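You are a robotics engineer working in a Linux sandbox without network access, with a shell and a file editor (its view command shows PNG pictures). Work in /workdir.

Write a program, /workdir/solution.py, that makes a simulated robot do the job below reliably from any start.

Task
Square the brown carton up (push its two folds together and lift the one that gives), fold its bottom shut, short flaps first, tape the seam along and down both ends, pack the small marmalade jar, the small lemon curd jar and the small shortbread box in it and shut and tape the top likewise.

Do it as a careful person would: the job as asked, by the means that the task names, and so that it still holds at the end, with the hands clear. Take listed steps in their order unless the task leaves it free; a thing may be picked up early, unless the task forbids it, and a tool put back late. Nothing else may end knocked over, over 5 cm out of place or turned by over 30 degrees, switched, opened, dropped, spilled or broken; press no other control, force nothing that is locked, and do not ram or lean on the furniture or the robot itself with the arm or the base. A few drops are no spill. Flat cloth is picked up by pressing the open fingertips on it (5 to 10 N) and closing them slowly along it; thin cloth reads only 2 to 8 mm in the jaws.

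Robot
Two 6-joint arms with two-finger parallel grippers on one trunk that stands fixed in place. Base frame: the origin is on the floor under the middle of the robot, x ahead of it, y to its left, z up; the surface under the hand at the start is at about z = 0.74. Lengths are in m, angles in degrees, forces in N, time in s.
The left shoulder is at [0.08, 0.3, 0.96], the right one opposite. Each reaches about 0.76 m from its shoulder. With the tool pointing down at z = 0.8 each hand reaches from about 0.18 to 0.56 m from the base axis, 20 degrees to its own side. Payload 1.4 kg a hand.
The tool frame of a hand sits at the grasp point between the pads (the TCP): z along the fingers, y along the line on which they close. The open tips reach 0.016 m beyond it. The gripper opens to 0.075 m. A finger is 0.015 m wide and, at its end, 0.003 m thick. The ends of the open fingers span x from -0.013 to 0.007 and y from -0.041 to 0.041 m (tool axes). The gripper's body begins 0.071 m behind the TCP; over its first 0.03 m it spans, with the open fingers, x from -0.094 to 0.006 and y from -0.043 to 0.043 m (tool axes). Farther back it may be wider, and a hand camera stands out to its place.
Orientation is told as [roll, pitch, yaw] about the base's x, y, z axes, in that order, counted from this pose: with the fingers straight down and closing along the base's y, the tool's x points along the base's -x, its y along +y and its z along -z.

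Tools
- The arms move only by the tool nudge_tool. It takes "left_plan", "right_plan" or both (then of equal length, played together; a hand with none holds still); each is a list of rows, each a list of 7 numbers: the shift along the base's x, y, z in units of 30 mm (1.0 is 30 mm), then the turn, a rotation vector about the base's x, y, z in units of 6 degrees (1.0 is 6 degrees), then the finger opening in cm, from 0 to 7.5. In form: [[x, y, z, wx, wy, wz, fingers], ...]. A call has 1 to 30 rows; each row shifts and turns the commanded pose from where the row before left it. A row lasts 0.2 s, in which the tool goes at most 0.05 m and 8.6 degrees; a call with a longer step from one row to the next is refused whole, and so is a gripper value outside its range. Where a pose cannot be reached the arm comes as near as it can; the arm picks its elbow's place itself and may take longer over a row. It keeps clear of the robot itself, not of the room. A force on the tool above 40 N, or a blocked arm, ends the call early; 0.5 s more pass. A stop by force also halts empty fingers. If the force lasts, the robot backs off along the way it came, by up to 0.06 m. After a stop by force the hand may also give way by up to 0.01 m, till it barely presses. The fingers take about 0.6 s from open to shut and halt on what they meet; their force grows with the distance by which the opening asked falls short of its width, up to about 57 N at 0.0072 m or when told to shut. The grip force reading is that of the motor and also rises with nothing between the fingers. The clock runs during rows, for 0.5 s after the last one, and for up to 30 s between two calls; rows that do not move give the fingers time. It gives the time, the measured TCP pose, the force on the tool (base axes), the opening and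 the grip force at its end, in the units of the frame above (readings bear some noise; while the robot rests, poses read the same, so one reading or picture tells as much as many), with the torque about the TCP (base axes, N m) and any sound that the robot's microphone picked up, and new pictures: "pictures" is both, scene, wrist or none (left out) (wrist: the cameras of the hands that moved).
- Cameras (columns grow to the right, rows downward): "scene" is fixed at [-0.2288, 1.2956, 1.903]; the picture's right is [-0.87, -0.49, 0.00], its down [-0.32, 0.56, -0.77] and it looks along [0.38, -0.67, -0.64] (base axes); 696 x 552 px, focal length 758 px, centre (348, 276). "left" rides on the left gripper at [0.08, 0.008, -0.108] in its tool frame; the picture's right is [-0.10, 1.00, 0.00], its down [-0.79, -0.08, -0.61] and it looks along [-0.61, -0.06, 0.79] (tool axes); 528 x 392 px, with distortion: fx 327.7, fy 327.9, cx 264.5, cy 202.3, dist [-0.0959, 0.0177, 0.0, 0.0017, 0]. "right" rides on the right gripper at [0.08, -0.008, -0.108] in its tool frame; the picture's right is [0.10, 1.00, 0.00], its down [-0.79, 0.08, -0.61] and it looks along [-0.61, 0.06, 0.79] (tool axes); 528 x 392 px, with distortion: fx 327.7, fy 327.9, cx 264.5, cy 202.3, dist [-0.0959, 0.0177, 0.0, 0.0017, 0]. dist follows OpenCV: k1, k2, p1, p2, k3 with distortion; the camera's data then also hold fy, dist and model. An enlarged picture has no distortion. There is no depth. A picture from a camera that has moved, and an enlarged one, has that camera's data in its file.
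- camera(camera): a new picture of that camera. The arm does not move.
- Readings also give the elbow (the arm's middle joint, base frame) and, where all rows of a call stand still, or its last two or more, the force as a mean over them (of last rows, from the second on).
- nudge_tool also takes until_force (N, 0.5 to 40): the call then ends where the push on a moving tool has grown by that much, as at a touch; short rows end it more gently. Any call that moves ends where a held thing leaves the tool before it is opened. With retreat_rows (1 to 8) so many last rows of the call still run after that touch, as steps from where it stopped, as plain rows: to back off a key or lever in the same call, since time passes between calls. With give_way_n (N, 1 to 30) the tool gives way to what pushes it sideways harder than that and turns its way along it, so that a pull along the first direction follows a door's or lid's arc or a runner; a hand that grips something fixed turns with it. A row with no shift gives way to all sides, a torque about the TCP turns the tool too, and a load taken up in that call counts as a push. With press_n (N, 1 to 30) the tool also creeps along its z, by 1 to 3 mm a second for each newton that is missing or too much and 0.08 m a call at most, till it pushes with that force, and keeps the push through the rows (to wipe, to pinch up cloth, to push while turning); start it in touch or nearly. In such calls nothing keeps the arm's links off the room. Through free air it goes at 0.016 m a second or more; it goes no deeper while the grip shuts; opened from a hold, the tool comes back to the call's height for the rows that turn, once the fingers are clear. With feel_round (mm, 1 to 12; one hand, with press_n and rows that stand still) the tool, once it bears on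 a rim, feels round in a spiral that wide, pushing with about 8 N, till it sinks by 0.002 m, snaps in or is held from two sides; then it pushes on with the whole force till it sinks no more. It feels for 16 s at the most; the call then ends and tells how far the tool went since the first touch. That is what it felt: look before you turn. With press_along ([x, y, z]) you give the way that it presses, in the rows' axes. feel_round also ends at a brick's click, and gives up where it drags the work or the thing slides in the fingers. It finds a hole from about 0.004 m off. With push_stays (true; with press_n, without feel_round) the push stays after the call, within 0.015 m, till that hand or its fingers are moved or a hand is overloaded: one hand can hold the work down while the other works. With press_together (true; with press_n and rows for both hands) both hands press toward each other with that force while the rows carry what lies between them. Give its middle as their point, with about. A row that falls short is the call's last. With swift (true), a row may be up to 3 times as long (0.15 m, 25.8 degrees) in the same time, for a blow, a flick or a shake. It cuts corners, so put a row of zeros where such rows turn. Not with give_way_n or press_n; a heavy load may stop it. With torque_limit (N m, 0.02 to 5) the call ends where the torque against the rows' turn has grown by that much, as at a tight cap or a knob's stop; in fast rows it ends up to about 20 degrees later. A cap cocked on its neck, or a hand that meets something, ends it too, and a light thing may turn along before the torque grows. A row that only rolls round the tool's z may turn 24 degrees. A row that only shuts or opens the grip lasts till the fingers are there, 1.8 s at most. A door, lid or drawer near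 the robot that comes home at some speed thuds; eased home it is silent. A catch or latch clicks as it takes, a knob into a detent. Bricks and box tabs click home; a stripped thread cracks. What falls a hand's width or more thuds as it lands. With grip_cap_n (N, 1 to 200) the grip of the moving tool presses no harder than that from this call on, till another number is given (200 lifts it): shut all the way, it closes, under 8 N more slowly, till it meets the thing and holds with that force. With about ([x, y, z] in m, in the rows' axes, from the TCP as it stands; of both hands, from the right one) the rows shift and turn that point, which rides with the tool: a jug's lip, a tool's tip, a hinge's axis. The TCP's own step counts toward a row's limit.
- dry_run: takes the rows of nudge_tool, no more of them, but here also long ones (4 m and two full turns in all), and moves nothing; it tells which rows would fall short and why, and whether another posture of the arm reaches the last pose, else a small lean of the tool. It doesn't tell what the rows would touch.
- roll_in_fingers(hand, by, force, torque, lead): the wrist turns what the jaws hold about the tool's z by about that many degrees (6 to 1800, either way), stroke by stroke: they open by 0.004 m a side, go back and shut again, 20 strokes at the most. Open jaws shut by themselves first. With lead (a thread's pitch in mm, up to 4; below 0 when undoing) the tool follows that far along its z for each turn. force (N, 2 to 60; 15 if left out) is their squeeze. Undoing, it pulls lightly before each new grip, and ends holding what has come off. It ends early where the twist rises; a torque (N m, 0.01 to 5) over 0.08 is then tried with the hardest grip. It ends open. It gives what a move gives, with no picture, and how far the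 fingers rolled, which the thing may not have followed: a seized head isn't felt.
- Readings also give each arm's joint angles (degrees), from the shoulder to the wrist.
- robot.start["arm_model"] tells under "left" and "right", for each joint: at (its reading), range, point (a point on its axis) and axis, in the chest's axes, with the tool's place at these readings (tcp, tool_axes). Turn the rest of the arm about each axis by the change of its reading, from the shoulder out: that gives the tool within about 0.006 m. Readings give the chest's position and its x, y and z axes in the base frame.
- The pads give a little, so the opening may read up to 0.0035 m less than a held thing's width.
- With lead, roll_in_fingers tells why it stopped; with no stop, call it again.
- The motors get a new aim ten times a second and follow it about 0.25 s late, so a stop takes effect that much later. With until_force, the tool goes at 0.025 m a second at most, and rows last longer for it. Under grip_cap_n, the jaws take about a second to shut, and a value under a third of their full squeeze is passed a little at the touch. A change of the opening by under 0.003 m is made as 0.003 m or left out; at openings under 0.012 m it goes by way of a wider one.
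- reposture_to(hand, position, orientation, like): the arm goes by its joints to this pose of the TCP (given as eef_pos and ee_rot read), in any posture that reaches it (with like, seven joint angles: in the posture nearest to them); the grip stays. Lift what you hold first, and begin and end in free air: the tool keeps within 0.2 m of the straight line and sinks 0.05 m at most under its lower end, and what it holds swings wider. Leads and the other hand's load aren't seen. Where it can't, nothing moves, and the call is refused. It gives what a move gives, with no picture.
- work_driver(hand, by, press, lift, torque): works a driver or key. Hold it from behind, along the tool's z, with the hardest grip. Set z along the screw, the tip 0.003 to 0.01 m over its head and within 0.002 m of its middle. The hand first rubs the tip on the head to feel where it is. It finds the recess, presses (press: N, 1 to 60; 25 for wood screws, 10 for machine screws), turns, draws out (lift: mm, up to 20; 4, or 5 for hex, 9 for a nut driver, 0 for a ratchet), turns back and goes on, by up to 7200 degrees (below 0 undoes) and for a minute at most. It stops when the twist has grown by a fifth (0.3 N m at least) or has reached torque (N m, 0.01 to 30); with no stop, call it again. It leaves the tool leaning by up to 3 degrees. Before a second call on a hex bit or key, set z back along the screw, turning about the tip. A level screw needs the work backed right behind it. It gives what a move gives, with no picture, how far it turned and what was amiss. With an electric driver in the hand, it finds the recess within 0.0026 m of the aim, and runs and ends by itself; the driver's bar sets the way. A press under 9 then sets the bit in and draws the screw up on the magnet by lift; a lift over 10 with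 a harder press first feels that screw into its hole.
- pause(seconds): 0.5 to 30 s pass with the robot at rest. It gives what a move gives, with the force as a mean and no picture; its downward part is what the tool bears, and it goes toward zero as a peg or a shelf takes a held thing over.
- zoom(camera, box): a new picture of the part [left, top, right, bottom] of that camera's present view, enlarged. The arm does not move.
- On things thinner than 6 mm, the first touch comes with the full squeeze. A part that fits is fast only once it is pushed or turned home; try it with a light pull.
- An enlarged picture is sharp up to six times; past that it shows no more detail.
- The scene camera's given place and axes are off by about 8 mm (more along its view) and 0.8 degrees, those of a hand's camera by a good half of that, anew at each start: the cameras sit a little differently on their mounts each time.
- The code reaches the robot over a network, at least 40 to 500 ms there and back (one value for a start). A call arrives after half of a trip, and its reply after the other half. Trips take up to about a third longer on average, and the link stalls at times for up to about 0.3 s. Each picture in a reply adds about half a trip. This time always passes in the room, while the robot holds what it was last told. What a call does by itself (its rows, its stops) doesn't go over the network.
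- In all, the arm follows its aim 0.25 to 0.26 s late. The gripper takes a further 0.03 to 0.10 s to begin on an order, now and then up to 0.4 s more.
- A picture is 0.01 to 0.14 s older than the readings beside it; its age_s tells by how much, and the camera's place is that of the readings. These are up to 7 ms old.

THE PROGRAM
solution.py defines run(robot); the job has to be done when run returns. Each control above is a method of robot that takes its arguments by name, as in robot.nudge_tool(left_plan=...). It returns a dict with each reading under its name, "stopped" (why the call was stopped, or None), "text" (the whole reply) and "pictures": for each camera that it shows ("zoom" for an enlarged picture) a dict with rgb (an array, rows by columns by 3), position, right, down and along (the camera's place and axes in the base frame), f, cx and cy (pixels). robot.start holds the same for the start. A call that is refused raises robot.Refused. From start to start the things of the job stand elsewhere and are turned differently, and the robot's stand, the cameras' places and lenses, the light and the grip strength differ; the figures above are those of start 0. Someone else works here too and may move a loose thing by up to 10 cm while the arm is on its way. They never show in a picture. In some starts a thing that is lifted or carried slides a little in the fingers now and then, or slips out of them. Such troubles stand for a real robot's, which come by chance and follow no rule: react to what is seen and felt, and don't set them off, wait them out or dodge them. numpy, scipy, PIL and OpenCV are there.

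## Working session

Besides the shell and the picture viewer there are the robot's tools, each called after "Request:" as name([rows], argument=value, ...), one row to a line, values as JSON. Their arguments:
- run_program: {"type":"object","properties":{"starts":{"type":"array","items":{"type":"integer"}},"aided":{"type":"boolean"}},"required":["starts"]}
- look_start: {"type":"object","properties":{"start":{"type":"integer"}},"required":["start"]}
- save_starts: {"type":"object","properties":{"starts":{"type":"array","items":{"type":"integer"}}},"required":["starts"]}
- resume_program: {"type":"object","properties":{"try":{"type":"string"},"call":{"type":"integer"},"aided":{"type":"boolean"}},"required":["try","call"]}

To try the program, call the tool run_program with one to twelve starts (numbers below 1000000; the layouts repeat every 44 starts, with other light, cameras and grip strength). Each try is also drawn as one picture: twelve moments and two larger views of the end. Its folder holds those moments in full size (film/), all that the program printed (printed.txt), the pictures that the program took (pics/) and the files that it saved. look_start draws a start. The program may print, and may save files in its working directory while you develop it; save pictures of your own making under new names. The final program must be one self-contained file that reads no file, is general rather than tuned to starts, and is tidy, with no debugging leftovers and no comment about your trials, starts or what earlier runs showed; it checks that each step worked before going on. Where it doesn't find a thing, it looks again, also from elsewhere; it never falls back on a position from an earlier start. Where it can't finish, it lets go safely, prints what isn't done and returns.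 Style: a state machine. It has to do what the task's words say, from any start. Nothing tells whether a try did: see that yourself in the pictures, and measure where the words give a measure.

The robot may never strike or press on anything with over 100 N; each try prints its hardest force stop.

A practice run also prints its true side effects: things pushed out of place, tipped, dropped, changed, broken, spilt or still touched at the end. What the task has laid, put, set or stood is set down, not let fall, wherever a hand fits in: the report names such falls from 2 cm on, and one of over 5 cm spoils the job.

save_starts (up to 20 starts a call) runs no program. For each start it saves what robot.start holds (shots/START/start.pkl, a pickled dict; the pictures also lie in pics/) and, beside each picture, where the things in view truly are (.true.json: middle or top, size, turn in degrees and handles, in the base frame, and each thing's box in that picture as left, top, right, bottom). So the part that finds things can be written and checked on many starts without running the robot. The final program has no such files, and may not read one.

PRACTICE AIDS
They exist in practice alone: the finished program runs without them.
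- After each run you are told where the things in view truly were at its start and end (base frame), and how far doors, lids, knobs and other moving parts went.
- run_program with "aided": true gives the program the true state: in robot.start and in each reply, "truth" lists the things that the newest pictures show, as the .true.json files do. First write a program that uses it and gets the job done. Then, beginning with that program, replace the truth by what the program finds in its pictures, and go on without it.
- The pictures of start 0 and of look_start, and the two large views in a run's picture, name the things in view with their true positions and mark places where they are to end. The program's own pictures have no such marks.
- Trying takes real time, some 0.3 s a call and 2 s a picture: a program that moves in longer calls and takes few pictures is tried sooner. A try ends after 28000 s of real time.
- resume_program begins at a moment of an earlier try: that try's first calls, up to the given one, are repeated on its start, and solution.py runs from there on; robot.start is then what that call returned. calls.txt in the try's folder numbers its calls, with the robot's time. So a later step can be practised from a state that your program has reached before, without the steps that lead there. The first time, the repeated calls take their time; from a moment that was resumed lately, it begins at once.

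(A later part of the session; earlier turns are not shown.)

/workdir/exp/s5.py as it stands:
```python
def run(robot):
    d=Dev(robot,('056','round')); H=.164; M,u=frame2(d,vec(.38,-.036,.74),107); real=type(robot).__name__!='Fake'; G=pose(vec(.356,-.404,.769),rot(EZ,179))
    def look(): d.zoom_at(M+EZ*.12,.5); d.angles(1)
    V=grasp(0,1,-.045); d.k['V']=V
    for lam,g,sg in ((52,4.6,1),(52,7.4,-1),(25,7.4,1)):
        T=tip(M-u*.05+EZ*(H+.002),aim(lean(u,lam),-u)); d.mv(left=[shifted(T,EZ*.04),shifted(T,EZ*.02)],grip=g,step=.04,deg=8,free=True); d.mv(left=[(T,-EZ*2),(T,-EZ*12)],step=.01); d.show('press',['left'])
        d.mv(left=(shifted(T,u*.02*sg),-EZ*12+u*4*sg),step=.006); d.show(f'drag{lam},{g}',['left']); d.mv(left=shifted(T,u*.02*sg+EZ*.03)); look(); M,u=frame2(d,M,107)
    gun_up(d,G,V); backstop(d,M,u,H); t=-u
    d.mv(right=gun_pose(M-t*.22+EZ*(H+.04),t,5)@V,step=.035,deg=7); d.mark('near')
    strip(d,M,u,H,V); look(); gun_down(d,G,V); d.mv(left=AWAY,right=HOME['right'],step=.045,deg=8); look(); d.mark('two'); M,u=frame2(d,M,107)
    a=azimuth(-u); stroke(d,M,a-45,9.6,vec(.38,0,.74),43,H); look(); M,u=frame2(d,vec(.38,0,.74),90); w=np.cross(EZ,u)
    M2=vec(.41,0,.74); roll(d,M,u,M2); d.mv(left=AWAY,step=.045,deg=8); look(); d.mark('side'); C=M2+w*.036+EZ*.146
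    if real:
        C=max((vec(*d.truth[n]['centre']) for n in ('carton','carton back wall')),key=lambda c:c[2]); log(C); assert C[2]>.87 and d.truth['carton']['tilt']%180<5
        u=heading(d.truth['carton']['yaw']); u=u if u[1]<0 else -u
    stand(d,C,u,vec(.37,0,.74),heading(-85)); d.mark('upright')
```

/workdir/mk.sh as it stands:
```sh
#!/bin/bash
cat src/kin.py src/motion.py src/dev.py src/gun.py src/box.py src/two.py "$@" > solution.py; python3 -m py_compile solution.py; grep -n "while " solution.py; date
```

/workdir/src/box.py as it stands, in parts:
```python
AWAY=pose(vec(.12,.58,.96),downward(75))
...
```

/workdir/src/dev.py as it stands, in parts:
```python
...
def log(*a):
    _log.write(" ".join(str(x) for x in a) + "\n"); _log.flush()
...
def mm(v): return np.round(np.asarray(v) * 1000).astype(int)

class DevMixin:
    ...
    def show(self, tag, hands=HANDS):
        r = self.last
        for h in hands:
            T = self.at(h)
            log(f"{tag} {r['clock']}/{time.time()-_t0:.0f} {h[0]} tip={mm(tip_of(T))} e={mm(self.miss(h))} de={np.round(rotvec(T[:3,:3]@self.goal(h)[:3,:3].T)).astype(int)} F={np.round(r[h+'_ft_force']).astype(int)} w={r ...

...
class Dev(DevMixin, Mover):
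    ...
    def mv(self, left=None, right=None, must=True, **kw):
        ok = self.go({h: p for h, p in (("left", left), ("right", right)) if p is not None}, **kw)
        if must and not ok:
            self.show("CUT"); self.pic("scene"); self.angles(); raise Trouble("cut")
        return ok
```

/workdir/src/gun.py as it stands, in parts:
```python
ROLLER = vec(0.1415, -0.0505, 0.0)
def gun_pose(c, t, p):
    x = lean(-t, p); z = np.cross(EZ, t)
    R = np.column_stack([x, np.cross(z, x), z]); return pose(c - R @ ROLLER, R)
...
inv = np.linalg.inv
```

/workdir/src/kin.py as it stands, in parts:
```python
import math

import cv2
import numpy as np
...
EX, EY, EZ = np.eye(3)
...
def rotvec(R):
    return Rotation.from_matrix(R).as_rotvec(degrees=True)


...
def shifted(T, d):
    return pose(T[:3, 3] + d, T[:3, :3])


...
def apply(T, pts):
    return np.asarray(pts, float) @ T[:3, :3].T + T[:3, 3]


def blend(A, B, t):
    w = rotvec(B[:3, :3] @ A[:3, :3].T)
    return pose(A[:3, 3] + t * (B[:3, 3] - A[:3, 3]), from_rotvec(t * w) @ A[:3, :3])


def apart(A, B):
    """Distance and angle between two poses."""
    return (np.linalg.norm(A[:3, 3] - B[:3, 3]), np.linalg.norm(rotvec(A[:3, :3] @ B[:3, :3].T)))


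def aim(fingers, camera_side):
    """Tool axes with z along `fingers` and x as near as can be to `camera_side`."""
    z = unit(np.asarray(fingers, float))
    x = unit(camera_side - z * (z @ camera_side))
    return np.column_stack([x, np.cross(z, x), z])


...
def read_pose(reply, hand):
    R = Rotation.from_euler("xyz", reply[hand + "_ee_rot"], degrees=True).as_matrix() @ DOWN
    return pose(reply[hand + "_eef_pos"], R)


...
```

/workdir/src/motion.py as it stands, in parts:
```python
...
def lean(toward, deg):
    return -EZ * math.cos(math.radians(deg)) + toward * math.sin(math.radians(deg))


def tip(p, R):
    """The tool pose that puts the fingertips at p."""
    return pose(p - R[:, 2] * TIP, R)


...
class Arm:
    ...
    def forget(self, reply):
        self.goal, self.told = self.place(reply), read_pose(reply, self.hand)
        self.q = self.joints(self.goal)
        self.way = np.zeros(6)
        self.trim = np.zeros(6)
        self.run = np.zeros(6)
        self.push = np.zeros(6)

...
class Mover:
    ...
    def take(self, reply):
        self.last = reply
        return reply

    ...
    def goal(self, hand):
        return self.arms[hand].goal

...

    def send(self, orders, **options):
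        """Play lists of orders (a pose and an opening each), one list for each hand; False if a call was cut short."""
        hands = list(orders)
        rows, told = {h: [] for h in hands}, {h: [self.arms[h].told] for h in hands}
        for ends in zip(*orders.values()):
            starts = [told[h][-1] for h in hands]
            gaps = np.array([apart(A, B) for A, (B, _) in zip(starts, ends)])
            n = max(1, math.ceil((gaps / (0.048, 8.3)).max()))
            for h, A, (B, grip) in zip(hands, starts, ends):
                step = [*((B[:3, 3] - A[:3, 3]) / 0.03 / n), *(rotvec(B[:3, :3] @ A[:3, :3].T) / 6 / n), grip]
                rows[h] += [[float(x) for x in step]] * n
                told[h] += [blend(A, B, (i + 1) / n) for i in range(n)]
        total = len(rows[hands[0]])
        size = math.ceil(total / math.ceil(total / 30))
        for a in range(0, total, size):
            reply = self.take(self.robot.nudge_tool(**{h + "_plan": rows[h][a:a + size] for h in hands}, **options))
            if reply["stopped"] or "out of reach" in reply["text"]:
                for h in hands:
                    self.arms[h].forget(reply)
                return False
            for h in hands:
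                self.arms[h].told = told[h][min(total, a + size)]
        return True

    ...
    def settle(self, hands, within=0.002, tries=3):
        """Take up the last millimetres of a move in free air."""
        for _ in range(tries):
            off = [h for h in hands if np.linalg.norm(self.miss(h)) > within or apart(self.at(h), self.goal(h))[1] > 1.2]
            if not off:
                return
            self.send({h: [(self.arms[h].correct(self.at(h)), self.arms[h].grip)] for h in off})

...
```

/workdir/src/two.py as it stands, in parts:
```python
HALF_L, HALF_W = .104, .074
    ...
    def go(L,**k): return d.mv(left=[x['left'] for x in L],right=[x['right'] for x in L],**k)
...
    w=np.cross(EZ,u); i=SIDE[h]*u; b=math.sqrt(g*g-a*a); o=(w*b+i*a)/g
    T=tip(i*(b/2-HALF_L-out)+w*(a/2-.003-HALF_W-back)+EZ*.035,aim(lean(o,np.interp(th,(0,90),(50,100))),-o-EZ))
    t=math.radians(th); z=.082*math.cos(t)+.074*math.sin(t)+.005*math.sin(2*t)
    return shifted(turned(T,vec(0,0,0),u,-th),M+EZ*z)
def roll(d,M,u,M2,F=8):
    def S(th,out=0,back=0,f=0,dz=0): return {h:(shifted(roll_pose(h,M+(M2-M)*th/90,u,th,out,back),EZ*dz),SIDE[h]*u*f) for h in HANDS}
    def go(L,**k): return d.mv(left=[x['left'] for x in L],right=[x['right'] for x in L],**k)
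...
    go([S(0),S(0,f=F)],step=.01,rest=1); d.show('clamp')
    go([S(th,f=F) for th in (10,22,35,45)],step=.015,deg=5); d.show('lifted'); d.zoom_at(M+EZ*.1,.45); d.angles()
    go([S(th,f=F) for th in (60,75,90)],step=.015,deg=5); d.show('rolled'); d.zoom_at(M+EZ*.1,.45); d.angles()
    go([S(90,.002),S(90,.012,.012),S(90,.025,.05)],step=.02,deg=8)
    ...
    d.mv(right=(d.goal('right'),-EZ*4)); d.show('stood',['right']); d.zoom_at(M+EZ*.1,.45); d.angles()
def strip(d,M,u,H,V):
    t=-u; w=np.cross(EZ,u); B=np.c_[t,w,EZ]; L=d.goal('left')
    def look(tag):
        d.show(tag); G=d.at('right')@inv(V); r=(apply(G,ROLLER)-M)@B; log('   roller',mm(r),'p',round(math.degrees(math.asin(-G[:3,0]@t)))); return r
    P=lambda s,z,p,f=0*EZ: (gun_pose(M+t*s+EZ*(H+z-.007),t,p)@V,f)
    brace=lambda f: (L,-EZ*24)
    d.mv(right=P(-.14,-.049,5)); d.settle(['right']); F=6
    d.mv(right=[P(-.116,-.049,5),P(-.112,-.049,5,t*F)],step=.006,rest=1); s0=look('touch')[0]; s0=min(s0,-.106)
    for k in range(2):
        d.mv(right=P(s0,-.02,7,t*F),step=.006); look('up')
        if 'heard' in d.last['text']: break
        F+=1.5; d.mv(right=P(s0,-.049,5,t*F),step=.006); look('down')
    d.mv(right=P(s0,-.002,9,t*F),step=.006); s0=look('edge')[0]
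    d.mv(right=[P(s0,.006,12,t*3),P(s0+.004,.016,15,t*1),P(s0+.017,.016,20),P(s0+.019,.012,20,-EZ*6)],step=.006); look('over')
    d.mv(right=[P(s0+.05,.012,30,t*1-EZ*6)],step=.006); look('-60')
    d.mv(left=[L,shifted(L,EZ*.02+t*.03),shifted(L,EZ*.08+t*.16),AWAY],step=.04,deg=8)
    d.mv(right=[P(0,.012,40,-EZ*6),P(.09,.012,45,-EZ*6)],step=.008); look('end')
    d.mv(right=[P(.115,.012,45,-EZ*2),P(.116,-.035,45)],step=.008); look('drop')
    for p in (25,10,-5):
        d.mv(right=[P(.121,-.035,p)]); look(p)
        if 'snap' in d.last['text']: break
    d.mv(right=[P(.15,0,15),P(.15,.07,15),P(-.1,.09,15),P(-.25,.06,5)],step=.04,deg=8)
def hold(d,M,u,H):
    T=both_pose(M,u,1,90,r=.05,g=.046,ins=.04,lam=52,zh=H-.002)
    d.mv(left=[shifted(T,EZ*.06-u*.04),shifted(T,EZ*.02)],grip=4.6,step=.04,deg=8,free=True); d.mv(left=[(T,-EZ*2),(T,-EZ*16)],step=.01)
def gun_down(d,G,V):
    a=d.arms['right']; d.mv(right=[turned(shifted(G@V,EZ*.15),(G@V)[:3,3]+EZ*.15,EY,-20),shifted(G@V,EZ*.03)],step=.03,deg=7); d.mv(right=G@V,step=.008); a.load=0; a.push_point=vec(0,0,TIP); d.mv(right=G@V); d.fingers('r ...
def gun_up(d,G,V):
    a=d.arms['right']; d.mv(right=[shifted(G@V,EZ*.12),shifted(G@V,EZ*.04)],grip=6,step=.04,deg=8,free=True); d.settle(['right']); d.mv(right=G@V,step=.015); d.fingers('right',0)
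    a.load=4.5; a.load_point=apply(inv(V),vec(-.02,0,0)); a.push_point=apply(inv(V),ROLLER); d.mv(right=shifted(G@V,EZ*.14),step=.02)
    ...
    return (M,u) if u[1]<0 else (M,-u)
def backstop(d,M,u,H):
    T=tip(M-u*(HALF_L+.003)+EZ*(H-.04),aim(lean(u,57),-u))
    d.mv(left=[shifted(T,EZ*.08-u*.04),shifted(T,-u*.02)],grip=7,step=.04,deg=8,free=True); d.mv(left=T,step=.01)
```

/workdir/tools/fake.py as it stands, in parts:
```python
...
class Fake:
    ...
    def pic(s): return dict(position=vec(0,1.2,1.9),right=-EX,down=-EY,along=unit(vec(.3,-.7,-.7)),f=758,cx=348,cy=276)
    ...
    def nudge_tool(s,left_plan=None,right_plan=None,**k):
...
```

```bash
cd /workdir && python3 - <<'E'
s=open('src/two.py').read()
a=s.index('def strip'); b=s.index('def gun_down')
new='''def strip(d,M,u,H,V):
    t=-u; w=np.cross(EZ,u); B=np.c_[t,w,EZ]; L=d.goal('left')
    def look(tag,pic=False):
        d.show(tag); G=d.at('right')@inv(V); r=(apply(G,ROLLER)-M)@B; log('   roller',mm(r),'p',round(math.degrees(math.asin(-G[:3,0]@t))))
        if pic: d.pic('left')
        return r
    P=lambda s,z,p,f=0*EZ: (gun_pose(M+t*s+EZ*(H+z-.007),t,p)@V,f)
    brace=lambda f: (L,-EZ*14-t*f)
    d.mv(right=P(-.14,.012,5)); d.settle(['right']); look('level',1)
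    d.mv(right=P(-.135,-.049,5)); d.settle(['right']); F=6
    d.mv(right=[P(-.116,-.049,5),P(-.112,-.049,5,t*F)],left=[brace(0),brace(3)],step=.006,rest=1); s0=look('touch')[0]; s0=min(s0,-.106)
    d.mv(right=P(s0,-.02,7,t*F),step=.006); look('up',1)
    d.mv(right=P(s0,-.004,9,t*F),step=.006); look('edge',1)
    d.mv(right=[P(-.112,.008,12,t*3),P(-.11,.024,15,t*1)],left=[brace(2),brace(0)],step=.006); look('high',1)
    d.mv(right=[P(-.09,.024,20)],step=.006); look('in',1)
    d.mv(right=[P(-.09,.012,20),P(-.09,.012,20,-EZ*6)],step=.006); look('over',1)
    d.mv(right=[P(-.06,.012,30,t*1-EZ*6)],step=.006); r=look('-60',1); assert r[2]>.155
    d.mv(left=[L,shifted(L,EZ*.02+t*.03),shifted(L,EZ*.06+t*.16),AWAY],step=.04,deg=8)
    d.mv(right=[P(0,.012,40,-EZ*6),P(.09,.012,45,-EZ*6)],step=.008); look('end')
    d.mv(right=[P(.115,.012,45,-EZ*2),P(.116,-.035,45)],step=.008); look('drop')
    for p in (25,10,-5):
        d.mv(right=[P(.121,-.035,p)]); look(p)
        if 'snap' in d.last['text']: break
    d.mv(right=[P(.15,0,15),P(.15,.07,15),P(-.1,.09,15),P(-.25,.06,5)],step=.04,deg=8)
def hold(d,M,u,H):
    T=tip(M-u*.075+EZ*(H+.002),aim(lean(u,30),-u))
    d.mv(left=[shifted(T,EZ*.04-u*.03),shifted(T,EZ*.02)],grip=4.6,step=.04,deg=8,free=True); d.mv(left=[(T,-EZ*2),(T,-EZ*14)],step=.01)
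'''
s=s[:a]+new+s[b:]
s=s.replace("step=.015,deg=5); d.show('lifted')","step=.015,deg=5,through=True); d.show('lifted')").replace("step=.015,deg=5); d.show('rolled')","step=.015,deg=5,through=True); d.show('rolled')").replace("a/2-.003-HALF_W-back","a/2-.006-HALF_W-back")
open('src/two.py','w').write(s)
s=open('src/motion.py').read()
a=s.index('    def send('); b=s.index('    def go(')
new='''    def send(self, orders, through=False, **options):
        """Play lists of orders (a pose and an opening each), one list for each hand; False if a call was cut short.

        With `through`, a thing that parts from a finger does not end the move."""
        hands = list(orders)
        told, grips = {h: [self.arms[h].told] for h in hands}, {h: [None] for h in hands}
        for ends in zip(*orders.values()):
            starts = [told[h][-1] for h in hands]
            gaps = np.array([apart(A, B) for A, (B, _) in zip(starts, ends)])
            n = max(1, math.ceil((gaps / (0.048, 8.3)).max()))
            for h, A, (B, grip) in zip(hands, starts, ends):
                told[h] += [blend(A, B, (i + 1) / n) for i in range(n)]
                grips[h] += [grip] * n
        total = len(told[hands[0]]) - 1
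        size = math.ceil(total / math.ceil(total / 30))

        def row(h, i):
            A, B = told[h][i], told[h][i + 1]
            return [float(x) for x in (*((B[:3, 3] - A[:3, 3]) / 0.03), *(rotvec(B[:3, :3] @ A[:3, :3].T) / 6), grips[h][i + 1])]

        for a in range(0, total, size):
            b = min(total, a + size)
            reply = self.take(self.robot.nudge_tool(**{h + "_plan": [row(h, i) for i in range(a, b)] for h in hands}, **options))
            stop = reply["stopped"] or ""
            if through and "left the tool" in stop:
                at = min(total, a + int(re.search(r"row (\\d+)", stop)[1]) + 1)
                for h in hands:
                    self.arms[h].told = read_pose(reply, h)
                return self.send({h: list(zip(told[h][at:], grips[h][at:])) for h in hands}, at < total, **options)
            if stop or "out of reach" in reply["text"]:
                for h in hands:
                    self.arms[h].forget(reply)
                return False
            for h in hands:
                self.arms[h].told = told[h][b]
        return True

'''
s=s[:a]+new+s[b:]
open('src/motion.py','w').write(s)
s=open('src/kin.py').read().replace('import math\n','import math\nimport re\n',1); open('src/kin.py','w').write(s)
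s=open('exp/s5.py').read()
a=s.index('    for lam,g,sg'); b=s.index("    gun_up(d,G,V); backstop")
s=s[:a]+s[b:].replace('backstop','hold')
open('exp/s5.py','w').write(s)
E
./mk.sh exp/s5.py && python3 tools/fake.py
```

```text
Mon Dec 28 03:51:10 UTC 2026
t=45 {'l': 20} gap 21 body 107 z 125 strip:583 run:611 
end t 121
```

```bash
cd /workdir && cat src/two.py && cat exp/s5.py
```

```text
HALF_L, HALF_W = .104, .074
HOME={h: pose(vec(.27,.40*SIDE[h],.95),downward(20*SIDE[h])) for h in HANDS}
def azimuth(v): return math.degrees(math.atan2(v[1],v[0]))
def heading(a): return rot(EZ,a)@EX
def cage_pose(h,M,beta,off,z,out=0,g=.06):
    s=SIDE[h]; b=beta if s>0 else 180-beta; dl=np.interp(b,(43,65,90,137),(30,12,0,-20)); m=vec(1,s,1)
    p=heading(b+s*off)*.1277+heading(b)*out+heading(b-180-dl)*g/2; o=heading(b-180+dl)*m
    return tip(M+p*m+EZ*z,aim(lean(o,41),-o))
def stroke(d,M,beta,off,M2,beta2,H,F=2.5):
    def S(M,b,out,z,f=0): return {h:(cage_pose(h,M,b,off,z,out),-heading(b+off)*SIDE[h]*f) for h in HANDS}
    def go(L,**k): return d.mv(left=[x['left'] for x in L],right=[x['right'] for x in L],**k)
    zc=H-.04
    go([S(M,beta,.02,H+.03),S(M,beta,.016,zc)],grip=6,free=True,step=.04,deg=8)
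    n=max(2,int(abs(beta2-beta)/12)+1)
    go([S(M,beta,0,zc),S(M,beta,0,zc,F)],step=.01,rest=1); d.show('clamp')
    go([S(M+(M2-M)*k,beta+(beta2-beta)*k,0,zc,F) for k in np.arange(1,n+1)/n],step=.02,deg=7); d.show('turned')
    go([S(M2,beta2,.003,zc),S(M2,beta2,.016,zc),S(M2,beta2,.02,H+.03)],step=.02)
def steer(d,M,a,M2,a2,H,look):
    """a: azimuth of -u; turn anticlockwise to a2"""
    for i in range(4):
        off,beta=min(((o,40+(a+k-40)%180) for o,k in ((-9.6,45),(9.6,-45))),key=lambda x:x[1])
        turn=min(a2-a,137-beta); last=turn==a2-a; C=M2 if last else vec(.345,0,.74)
        stroke(d,M,beta,off,C,beta+turn,H); look(); M,u=frame2(d,C,a+turn); want=a+turn; a=want+wrap(azimuth(-u)-want,180); log('stroke',beta,turn,'want',want,mm(C),'got',a,mm(M)); assert abs(a-want)<20
        if last: break
    return frame2(d,M,a2%180)
def roll_pose(h,M,u,th,out=0,back=0,a=.044,g=.06):
    w=np.cross(EZ,u); i=SIDE[h]*u; b=math.sqrt(g*g-a*a); o=(w*b+i*a)/g
    T=tip(i*(b/2-HALF_L-out)+w*(a/2-.006-HALF_W-back)+EZ*.035,aim(lean(o,np.interp(th,(0,90),(50,100))),-o-EZ))
    t=math.radians(th); z=.082*math.cos(t)+.074*math.sin(t)+.005*math.sin(2*t)
    return shifted(turned(T,vec(0,0,0),u,-th),M+EZ*z)
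def roll(d,M,u,M2,F=8):
    def S(th,out=0,back=0,f=0,dz=0): return {h:(shifted(roll_pose(h,M+(M2-M)*th/90,u,th,out,back),EZ*dz),SIDE[h]*u*f) for h in HANDS}
    def go(L,**k): return d.mv(left=[x['left'] for x in L],right=[x['right'] for x in L],**k)
    go([S(0,.018,.008,0,.07),S(0,.012,.006)],grip=6,free=True,step=.04,deg=8); d.settle(HANDS,.004,1)
    go([S(0),S(0,f=F)],step=.01,rest=1); d.show('clamp')
    go([S(th,f=F) for th in (10,22,35,45)],step=.015,deg=5,through=True); d.show('lifted'); d.zoom_at(M+EZ*.1,.45); d.angles()
    go([S(th,f=F) for th in (60,75,90)],step=.015,deg=5,through=True); d.show('rolled'); d.zoom_at(M+EZ*.1,.45); d.angles()
    go([S(90,.002),S(90,.012,.012),S(90,.025,.05)],step=.02,deg=8)
def stand(d,C,u,M,u2,hh=.095):
    """C: middle of the upper wall"""
    w=np.cross(EZ,u); w2=np.cross(EZ,u2); LAM=25; DU=.03
    P=pose(C+u*DU-w*0.092+EZ*0.012,pinch_R(w,68,LAM))
    d.mv(right=[shifted(P,-w*.06+EZ*0.04),shifted(P,-w*.05-EZ*.01)],grip=6,free=True,step=.04,deg=8); d.settle(['right'],0.003,1)
    d.mv(right=[shifted(P,-EZ*.01),(P,0*EZ,3)],step=0.015); d.fingers('right',0); d.show('pinch',['right']); assert d.width('right')>.0005
    def S(a,dz,psi):
        a=math.radians(a); H=M+u2*DU-w2*.072+w2*(.144*math.cos(a)-hh*math.sin(a))+EZ*(.144*math.sin(a)+hh*math.cos(a)+dz)
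        return pose(H-lean(w2,psi)*.045,pinch_R(w2,psi,LAM))
    d.mv(right=[shifted(P,EZ*0.03),S(52,.012,42),S(40,.008,30)],step=0.02); d.zoom_at(M+EZ*.1,.45); d.angles()
    d.mv(right=[S(*s) for s in ((36,0,27),(24,0,18),(12,0,9),(0,0,0))],step=0.012); d.settle(['right'],.003,1)
    d.mv(right=(d.goal('right'),-EZ*4)); d.show('stood',['right']); d.zoom_at(M+EZ*.1,.45); d.angles()
def strip(d,M,u,H,V):
    t=-u; w=np.cross(EZ,u); B=np.c_[t,w,EZ]; L=d.goal('left')
    def look(tag,pic=False):
        d.show(tag); G=d.at('right')@inv(V); r=(apply(G,ROLLER)-M)@B; log('   roller',mm(r),'p',round(math.degrees(math.asin(-G[:3,0]@t))))
        if pic: d.pic('left')
        return r
    P=lambda s,z,p,f=0*EZ: (gun_pose(M+t*s+EZ*(H+z-.007),t,p)@V,f)
    brace=lambda f: (L,-EZ*14-t*f)
    d.mv(right=P(-.14,.012,5)); d.settle(['right']); look('level',1)
    d.mv(right=P(-.135,-.049,5)); d.settle(['right']); F=6
    d.mv(right=[P(-.116,-.049,5),P(-.112,-.049,5,t*F)],left=[brace(0),brace(3)],step=.006,rest=1); s0=look('touch')[0]; s0=min(s0,-.106)
    d.mv(right=P(s0,-.02,7,t*F),step=.006); look('up',1)
    d.mv(right=P(s0,-.004,9,t*F),step=.006); look('edge',1)
    d.mv(right=[P(-.112,.008,12,t*3),P(-.11,.024,15,t*1)],left=[brace(2),brace(0)],step=.006); look('high',1)
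    d.mv(right=[P(-.09,.024,20)],step=.006); look('in',1)
    d.mv(right=[P(-.09,.012,20),P(-.09,.012,20,-EZ*6)],step=.006); look('over',1)
    d.mv(right=[P(-.06,.012,30,t*1-EZ*6)],step=.006); r=look('-60',1); assert r[2]>.155
    d.mv(left=[L,shifted(L,EZ*.02+t*.03),shifted(L,EZ*.06+t*.16),AWAY],step=.04,deg=8)
    d.mv(right=[P(0,.012,40,-EZ*6),P(.09,.012,45,-EZ*6)],step=.008); look('end')
    d.mv(right=[P(.115,.012,45,-EZ*2),P(.116,-.035,45)],step=.008); look('drop')
    for p in (25,10,-5):
        d.mv(right=[P(.121,-.035,p)]); look(p)
        if 'snap' in d.last['text']: break
    d.mv(right=[P(.15,0,15),P(.15,.07,15),P(-.1,.09,15),P(-.25,.06,5)],step=.04,deg=8)
def hold(d,M,u,H):
    T=tip(M-u*.075+EZ*(H+.002),aim(lean(u,30),-u))
    d.mv(left=[shifted(T,EZ*.04-u*.03),shifted(T,EZ*.02)],grip=4.6,step=.04,deg=8,free=True); d.mv(left=[(T,-EZ*2),(T,-EZ*14)],step=.01)
def gun_down(d,G,V):
    a=d.arms['right']; d.mv(right=[turned(shifted(G@V,EZ*.15),(G@V)[:3,3]+EZ*.15,EY,-20),shifted(G@V,EZ*.03)],step=.03,deg=7); d.mv(right=G@V,step=.008); a.load=0; a.push_point=vec(0,0,TIP); d.mv(right=G@V); d.fingers('right',6); d.mv(right=shifted(G@V,EZ*.06))
def gun_up(d,G,V):
    a=d.arms['right']; d.mv(right=[shifted(G@V,EZ*.12),shifted(G@V,EZ*.04)],grip=6,step=.04,deg=8,free=True); d.settle(['right']); d.mv(right=G@V,step=.015); d.fingers('right',0)
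    a.load=4.5; a.load_point=apply(inv(V),vec(-.02,0,0)); a.push_point=apply(inv(V),ROLLER); d.mv(right=shifted(G@V,EZ*.14),step=.02)
def frame2(d,M=None,a=None):
    if type(d.robot._r).__name__=='Fake': return (M,-heading(a%180))
    T=d.truth; c=vec(*T['carton']['centre']); u=heading(T['carton']['yaw']); w=np.cross(EZ,u)*(1 if c[2]>.82 else -1); M=c+.072*w; M[2]=.74
    return (M,u) if u[1]<0 else (M,-u)
def backstop(d,M,u,H):
    T=tip(M-u*(HALF_L+.003)+EZ*(H-.04),aim(lean(u,57),-u))
    d.mv(left=[shifted(T,EZ*.08-u*.04),shifted(T,-u*.02)],grip=7,step=.04,deg=8,free=True); d.mv(left=T,step=.01)
def run(robot):
    d=Dev(robot,('056','round')); H=.164; M,u=frame2(d,vec(.38,-.036,.74),107); real=type(robot).__name__!='Fake'; G=pose(vec(.356,-.404,.769),rot(EZ,179))
    def look(): d.zoom_at(M+EZ*.12,.5); d.angles(1)
    V=grasp(0,1,-.045); d.k['V']=V
    gun_up(d,G,V); hold(d,M,u,H); t=-u
    d.mv(right=gun_pose(M-t*.22+EZ*(H+.04),t,5)@V,step=.035,deg=7); d.mark('near')
    strip(d,M,u,H,V); look(); gun_down(d,G,V); d.mv(left=AWAY,right=HOME['right'],step=.045,deg=8); look(); d.mark('two'); M,u=frame2(d,M,107)
    a=azimuth(-u); stroke(d,M,a-45,9.6,vec(.38,0,.74),43,H); look(); M,u=frame2(d,vec(.38,0,.74),90); w=np.cross(EZ,u)
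    M2=vec(.41,0,.74); roll(d,M,u,M2); d.mv(left=AWAY,step=.045,deg=8); look(); d.mark('side'); C=M2+w*.036+EZ*.146
    if real:
        C=max((vec(*d.truth[n]['centre']) for n in ('carton','carton back wall')),key=lambda c:c[2]); log(C); assert C[2]>.87 and d.truth['carton']['tilt']%180<5
        u=heading(d.truth['carton']['yaw']); u=u if u[1]<0 else -u
    stand(d,C,u,vec(.37,0,.74),heading(-85)); d.mark('upright')
```

```bash
cd /workdir && cat src/motion.py && cat src/dev.py && cat src/gun.py
```

```text
# ---------------------------------------------------------------- moving the arms

class Trouble(Exception):
    """A step cannot go on as planned."""


TIP = 0.016
JOINT_LAG = vec(0.4, 1.1, 1.0, 1.2, 1.4, 1.0)
JOINT_STIFFNESS = vec(80, 80, 80, 10, 10, 10)


def lean(toward, deg):
    return -EZ * math.cos(math.radians(deg)) + toward * math.sin(math.radians(deg))


def tip(p, R):
    """The tool pose that puts the fingertips at p."""
    return pose(p - R[:, 2] * TIP, R)


def tip_of(T):
    return T[:3, 3] + T[:3, 2] * TIP


class Arm:
    """One arm: where it is wanted, what it was told, and how far each joint must be led against its friction."""

    def __init__(self, hand, reply):
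        self.hand = hand
        self.grip = min(7.5, round(reply[hand + "_gripper_width"] * 100, 1))
        self.bias = np.zeros(6)
        self.lag = JOINT_LAG.copy()
        self.push_point = vec(0, 0, TIP)
        self.load, self.load_point = 0.0, np.zeros(3)
        self.offset = np.zeros(6)
        self.forget(reply)

    def place(self, reply):
        """Where the tool truly is at these readings."""
        return arm_frames(self.hand, self.joints(read_pose(reply, self.hand)) + self.offset)[0]

    def forget(self, reply):
        self.goal, self.told = self.place(reply), read_pose(reply, self.hand)
        self.q = self.joints(self.goal)
        self.way = np.zeros(6)
        self.trim = np.zeros(6)
        self.run = np.zeros(6)
        self.push = np.zeros(6)

    def joints(self, T):
        found = solve_arm(self.hand, T)
        if found is None:
            raise Trouble(f"the {self.hand} hand cannot reach {np.round(T[:3, 3], 3)}")
        return found[0]

    def order(self):
        R, weight = self.goal[:3, :3], self.load * EZ
        wrench = self.push + np.r_[weight, np.cross(R @ self.push_point, self.push[:3]) + np.cross(R @ self.load_point, weight)]
        give = np.degrees(jacobian(self.hand, self.q).T @ wrench / JOINT_STIFFNESS)
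        q = self.q - self.offset + self.bias + self.way * self.lag + self.trim + give
        return arm_frames(self.hand, np.clip(q, JOINT_RANGE[:, 0] + 0.5, JOINT_RANGE[:, 1] - 0.5))[0]

    def head_for(self, T, push):
        """The order that brings the arm one step on, to T, pushing there with the given force."""
        q = self.joints(T)
        dq = q - self.q
        self.run = np.where(self.run * dq >= 0, self.run + dq, dq)
        flips = (np.abs(self.run) > 0.15) & (np.sign(self.run) != self.way)
        self.way = np.where(flips, np.sign(self.run), self.way)
        self.trim[flips] = 0
        self.q, self.goal, self.push = q, T, push
        return self.order()

    def learn(self, T):
        """Take in how a move through free air ended."""
        short = np.clip(self.q - self.joints(T), -2, 2)
        went = np.abs(self.run) > 2.0
        self.bias += np.where(went, 0.35 * short, 0)
        self.lag = np.clip(self.lag + np.where(went, 0.25 * short * self.way, 0), 0.5 * JOINT_LAG, 1.8 * JOINT_LAG)

    def correct(self, T):
        """The order that takes up what is left between T and the goal."""
        short = self.q - self.joints(T)
        off = np.abs(short) > 0.12
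        back = off & (np.sign(short) != self.way)
        self.trim = np.where(back, 0, self.trim + np.where(off, short, 0))
        self.way = np.where(back, np.sign(short), self.way)
        self.run = np.where(back, 0, self.run)
        return self.order()


class Mover:
    """Both arms, moved along paths of tool poses in the base frame."""

    def __init__(self, robot):
        self.robot = robot
        self.last = robot.start
        self.arms = {h: Arm(h, robot.start) for h in HANDS}

    def take(self, reply):
        self.last = reply
        return reply

    def at(self, hand):
        return self.arms[hand].place(self.last)

    def goal(self, hand):
        return self.arms[hand].goal

    def width(self, hand):
        return self.last[hand + "_gripper_width"]

    def miss(self, hand):
        """How far the fingertips are from where they were sent."""
        return tip_of(self.at(hand)) - tip_of(self.goal(hand))

    def send(self, orders, through=False, **options):
        """Play lists of orders (a pose and an opening each), one list for each hand; False if a call was cut short.

        With `through`, a thing that parts from a finger does not end the move."""
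        hands = list(orders)
        told, grips = {h: [self.arms[h].told] for h in hands}, {h: [None] for h in hands}
        for ends in zip(*orders.values()):
            starts = [told[h][-1] for h in hands]
            gaps = np.array([apart(A, B) for A, (B, _) in zip(starts, ends)])
            n = max(1, math.ceil((gaps / (0.048, 8.3)).max()))
            for h, A, (B, grip) in zip(hands, starts, ends):
                told[h] += [blend(A, B, (i + 1) / n) for i in range(n)]
                grips[h] += [grip] * n
        total = len(told[hands[0]]) - 1
        size = math.ceil(total / math.ceil(total / 30))

        def row(h, i):
            A, B = told[h][i], told[h][i + 1]
            return [float(x) for x in (*((B[:3, 3] - A[:3, 3]) / 0.03), *(rotvec(B[:3, :3] @ A[:3, :3].T) / 6), grips[h][i + 1])]

        for a in range(0, total, size):
            b = min(total, a + size)
            reply = self.take(self.robot.nudge_tool(**{h + "_plan": [row(h, i) for i in range(a, b)] for h in hands}, **options))
            stop = reply["stopped"] or ""
            if through and "left the tool" in stop:
                at = min(total, a + int(re.search(r"row (\d+)", stop)[1]) + 1)
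                for h in hands:
                    self.arms[h].told = read_pose(reply, h)
                return self.send({h: list(zip(told[h][at:], grips[h][at:])) for h in hands}, at < total, **options)
            if stop or "out of reach" in reply["text"]:
                for h in hands:
                    self.arms[h].forget(reply)
                return False
            for h in hands:
                self.arms[h].told = told[h][b]
        return True

    def go(self, paths, step=0.03, deg=5.5, grip=None, rest=0, free=False, **options):
        """Move hands in step through their lists of stations: a pose, or a pose with a force to push with and an opening."""
        paths = {h: p if isinstance(p, list) else [p] for h, p in paths.items()}
        steps = {h: [(self.goal(h), self.arms[h].push, self.arms[h].grip if grip is None else grip)] for h in paths}
        for i in range(max(map(len, paths.values()))):
            legs = {}
            for h, p in paths.items():
                end = p[min(i, len(p) - 1)]
                end = end if isinstance(end, tuple) else (end,)
                T, push, opening = *end, *(None, np.zeros(3), steps[h][-1][2])[len(end):]
                legs[h] = (*steps[h][-1], T, np.r_[push, 0, 0, 0][:6], opening)
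            sizes = np.array([(*apart(A, B), np.linalg.norm(g - f)) for A, f, _, B, g, _ in legs.values()])
            n = max(1, math.ceil((sizes / (step, deg, 3.0)).max() - 1e-6))
            for h, (A, f, a, B, g, b) in legs.items():
                steps[h] += [(blend(A, B, t), f + t * (g - f), round(a + t * (b - a), 2)) for t in np.arange(1, n + 1) / n]
        for h in paths:
            for T, _, _ in steps[h]:
                self.arms[h].joints(T)
            self.arms[h].grip = steps[h][-1][2]
        orders = {h: [(self.arms[h].head_for(T, f), g) for T, f, g in p[1:] + p[-1:] * rest] for h, p in steps.items()}
        done = self.send(orders, **options)
        if done and free:
            for h in paths:
                self.arms[h].learn(self.at(h))
        return done

    def settle(self, hands, within=0.002, tries=3):
        """Take up the last millimetres of a move in free air."""
        for _ in range(tries):
            off = [h for h in hands if np.linalg.norm(self.miss(h)) > within or apart(self.at(h), self.goal(h))[1] > 1.2]
            if not off:
                return
            self.send({h: [(self.arms[h].correct(self.at(h)), self.arms[h].grip)] for h in off})

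    def fingers(self, hand, opening, **options):
        self.arms[hand].grip = opening
        self.send({hand: [(self.arms[hand].told, opening)] * 3}, **options)
        return self.width(hand)


# ---- dev only
import json, pickle, faulthandler, time
faulthandler.dump_traceback_later(1500, exit=True)
np.set_printoptions(precision=4, suppress=True, linewidth=200)
_t0 = time.time()
_log = open("log.txt", "w")
def log(*a):
    _log.write(" ".join(str(x) for x in a) + "\n"); _log.flush()
def save(name, obj):
    pickle.dump(obj, open(name + ".pkl", "wb"))
def mm(v): return np.round(np.asarray(v) * 1000).astype(int)

class DevMixin:
    truth = None
    def take(self, r):
        if self.truth is None: self.truth = {}
        if "left_eef_pos" in r: self.last = r
        if "truth" in r:
            self.seen = r["truth"] or []
            for t in self.seen:
                self.truth[t["name"].replace("brown ", "").replace("small ", "")] = t
        if "left_eef_pos" in r:
            extra = [l for l in r["text"].split("\n") if not l.startswith(("left_", "right_", "clock", "chest", "left joints", "right joints", "stops so far"))]
            if extra or r["stopped"]: log("   >>", r["clock"], r["stopped"], extra)
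        return r

    def show(self, tag, hands=HANDS):
        r = self.last
        for h in hands:
            T = self.at(h)
            log(f"{tag} {r['clock']}/{time.time()-_t0:.0f} {h[0]} tip={mm(tip_of(T))} e={mm(self.miss(h))} de={np.round(rotvec(T[:3,:3]@self.goal(h)[:3,:3].T)).astype(int)} F={np.round(r[h+'_ft_force']).astype(int)} w={r[h+'_gripper_width']*1000:.1f}")

    def angles(self, gun=False):
        ab = lambda n: "".join(x[0] for x in n.split()[2:])
        T = sorted(getattr(self, "seen", []), key=lambda t: t["name"])
        log("   truth:", " ".join(f"{ab(t['name'])[:2]}={t['now']:.0f}" for t in T if "now" in t),
              " ".join(f"| {t['name'][-6:]} {mm(t.get('centre', t.get('top')))} y{t.get('yaw')} t{t.get('tilt')}" for t in T
                       if t["name"] == "brown carton" or gun and "gun" in t["name"] or "tape" in t["name"] and "gun" not in t["name"]))

    def pic(self, cam, box=None):
        r = self.robot.zoom(camera=cam, box=[int(b) for b in box]) if box is not None else self.robot.camera(camera=cam)
        self.take(r)
        c = next(iter(r["pictures"].values()))
        if cam == "scene" and box is None: self.scene_cam = c
        return c

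    def zoom_at(self, p, size):
        c = getattr(self, "scene_cam", None) or self.robot.start["pictures"].get("scene") or self.pic("scene")
        d = np.asarray(p) - c["position"]
        z = d @ c["along"]
        u, v = c["cx"] + c["f"] * (d @ c["right"]) / z, c["cy"] + c["f"] * (d @ c["down"]) / z
        w = min(c["f"] * size / z / 2, 347)
        u = min(max(u, w), 696 - w); hh = w * 552 / 696; v = min(max(v, hh), 552 - hh)
        return self.pic("scene", [u - w, v - hh, u + w, v + hh])

class Counted:
    def __init__(self, robot):
        self._r, self.calls, self.start, self.Refused = robot, 0, robot.start, robot.Refused
    def __getattr__(self, name):
        f = getattr(self._r, name)
        def g(**kw):
            self.calls += 1
            return f(**kw)
        return g

class Dev(DevMixin, Mover):
    def __init__(self, robot, resume=None):
        Mover.__init__(self, Counted(robot)); self.k = {}
        if resume:
            import glob
            s = pickle.load(open(sorted(glob.glob(f"/workdir/runs/{resume[0]}*/mark_{resume[1]}.pkl"))[-1], "rb"))
            for h in HANDS: self.arms[h].__dict__.update(s["arms"][h]); self.arms[h].push = np.r_[self.arms[h].push, 0, 0, 0][:6]
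            self.robot.calls, self.truth, self.k, self.scene_cam = s["calls"], s["truth"], s["k"], s["scene"]
        self.take(robot.start)
    def mark(self, name):
        self.take(self.robot.pause(seconds=0.5))
        c = getattr(self, "scene_cam", None) or self.robot.start["pictures"].get("scene")
        save("mark_" + name, dict(arms={h: dict(a.__dict__) for h, a in self.arms.items()}, calls=self.robot.calls, truth=self.truth, k=self.k,
                                  scene={k: v for k, v in c.items() if k != "rgb"}))
        log("MARK", name, "call", self.robot.calls)
    def mv(self, left=None, right=None, must=True, **kw):
        ok = self.go({h: p for h, p in (("left", left), ("right", right)) if p is not None}, **kw)
        if must and not ok:
            self.show("CUT"); self.pic("scene"); self.angles(); raise Trouble("cut")
        return ok

ROLLER = vec(0.1415, -0.0505, 0.0)
def gun_pose(c, t, p):
    x = lean(-t, p); z = np.cross(EZ, t)
    R = np.column_stack([x, np.cross(z, x), z]); return pose(c - R @ ROLLER, R)
def grasp(sig, rev, gx):
    return pose(vec(gx, -.016, 0), aim(lean(EX, sig), EX if rev else -EX))
inv = np.linalg.inv
```

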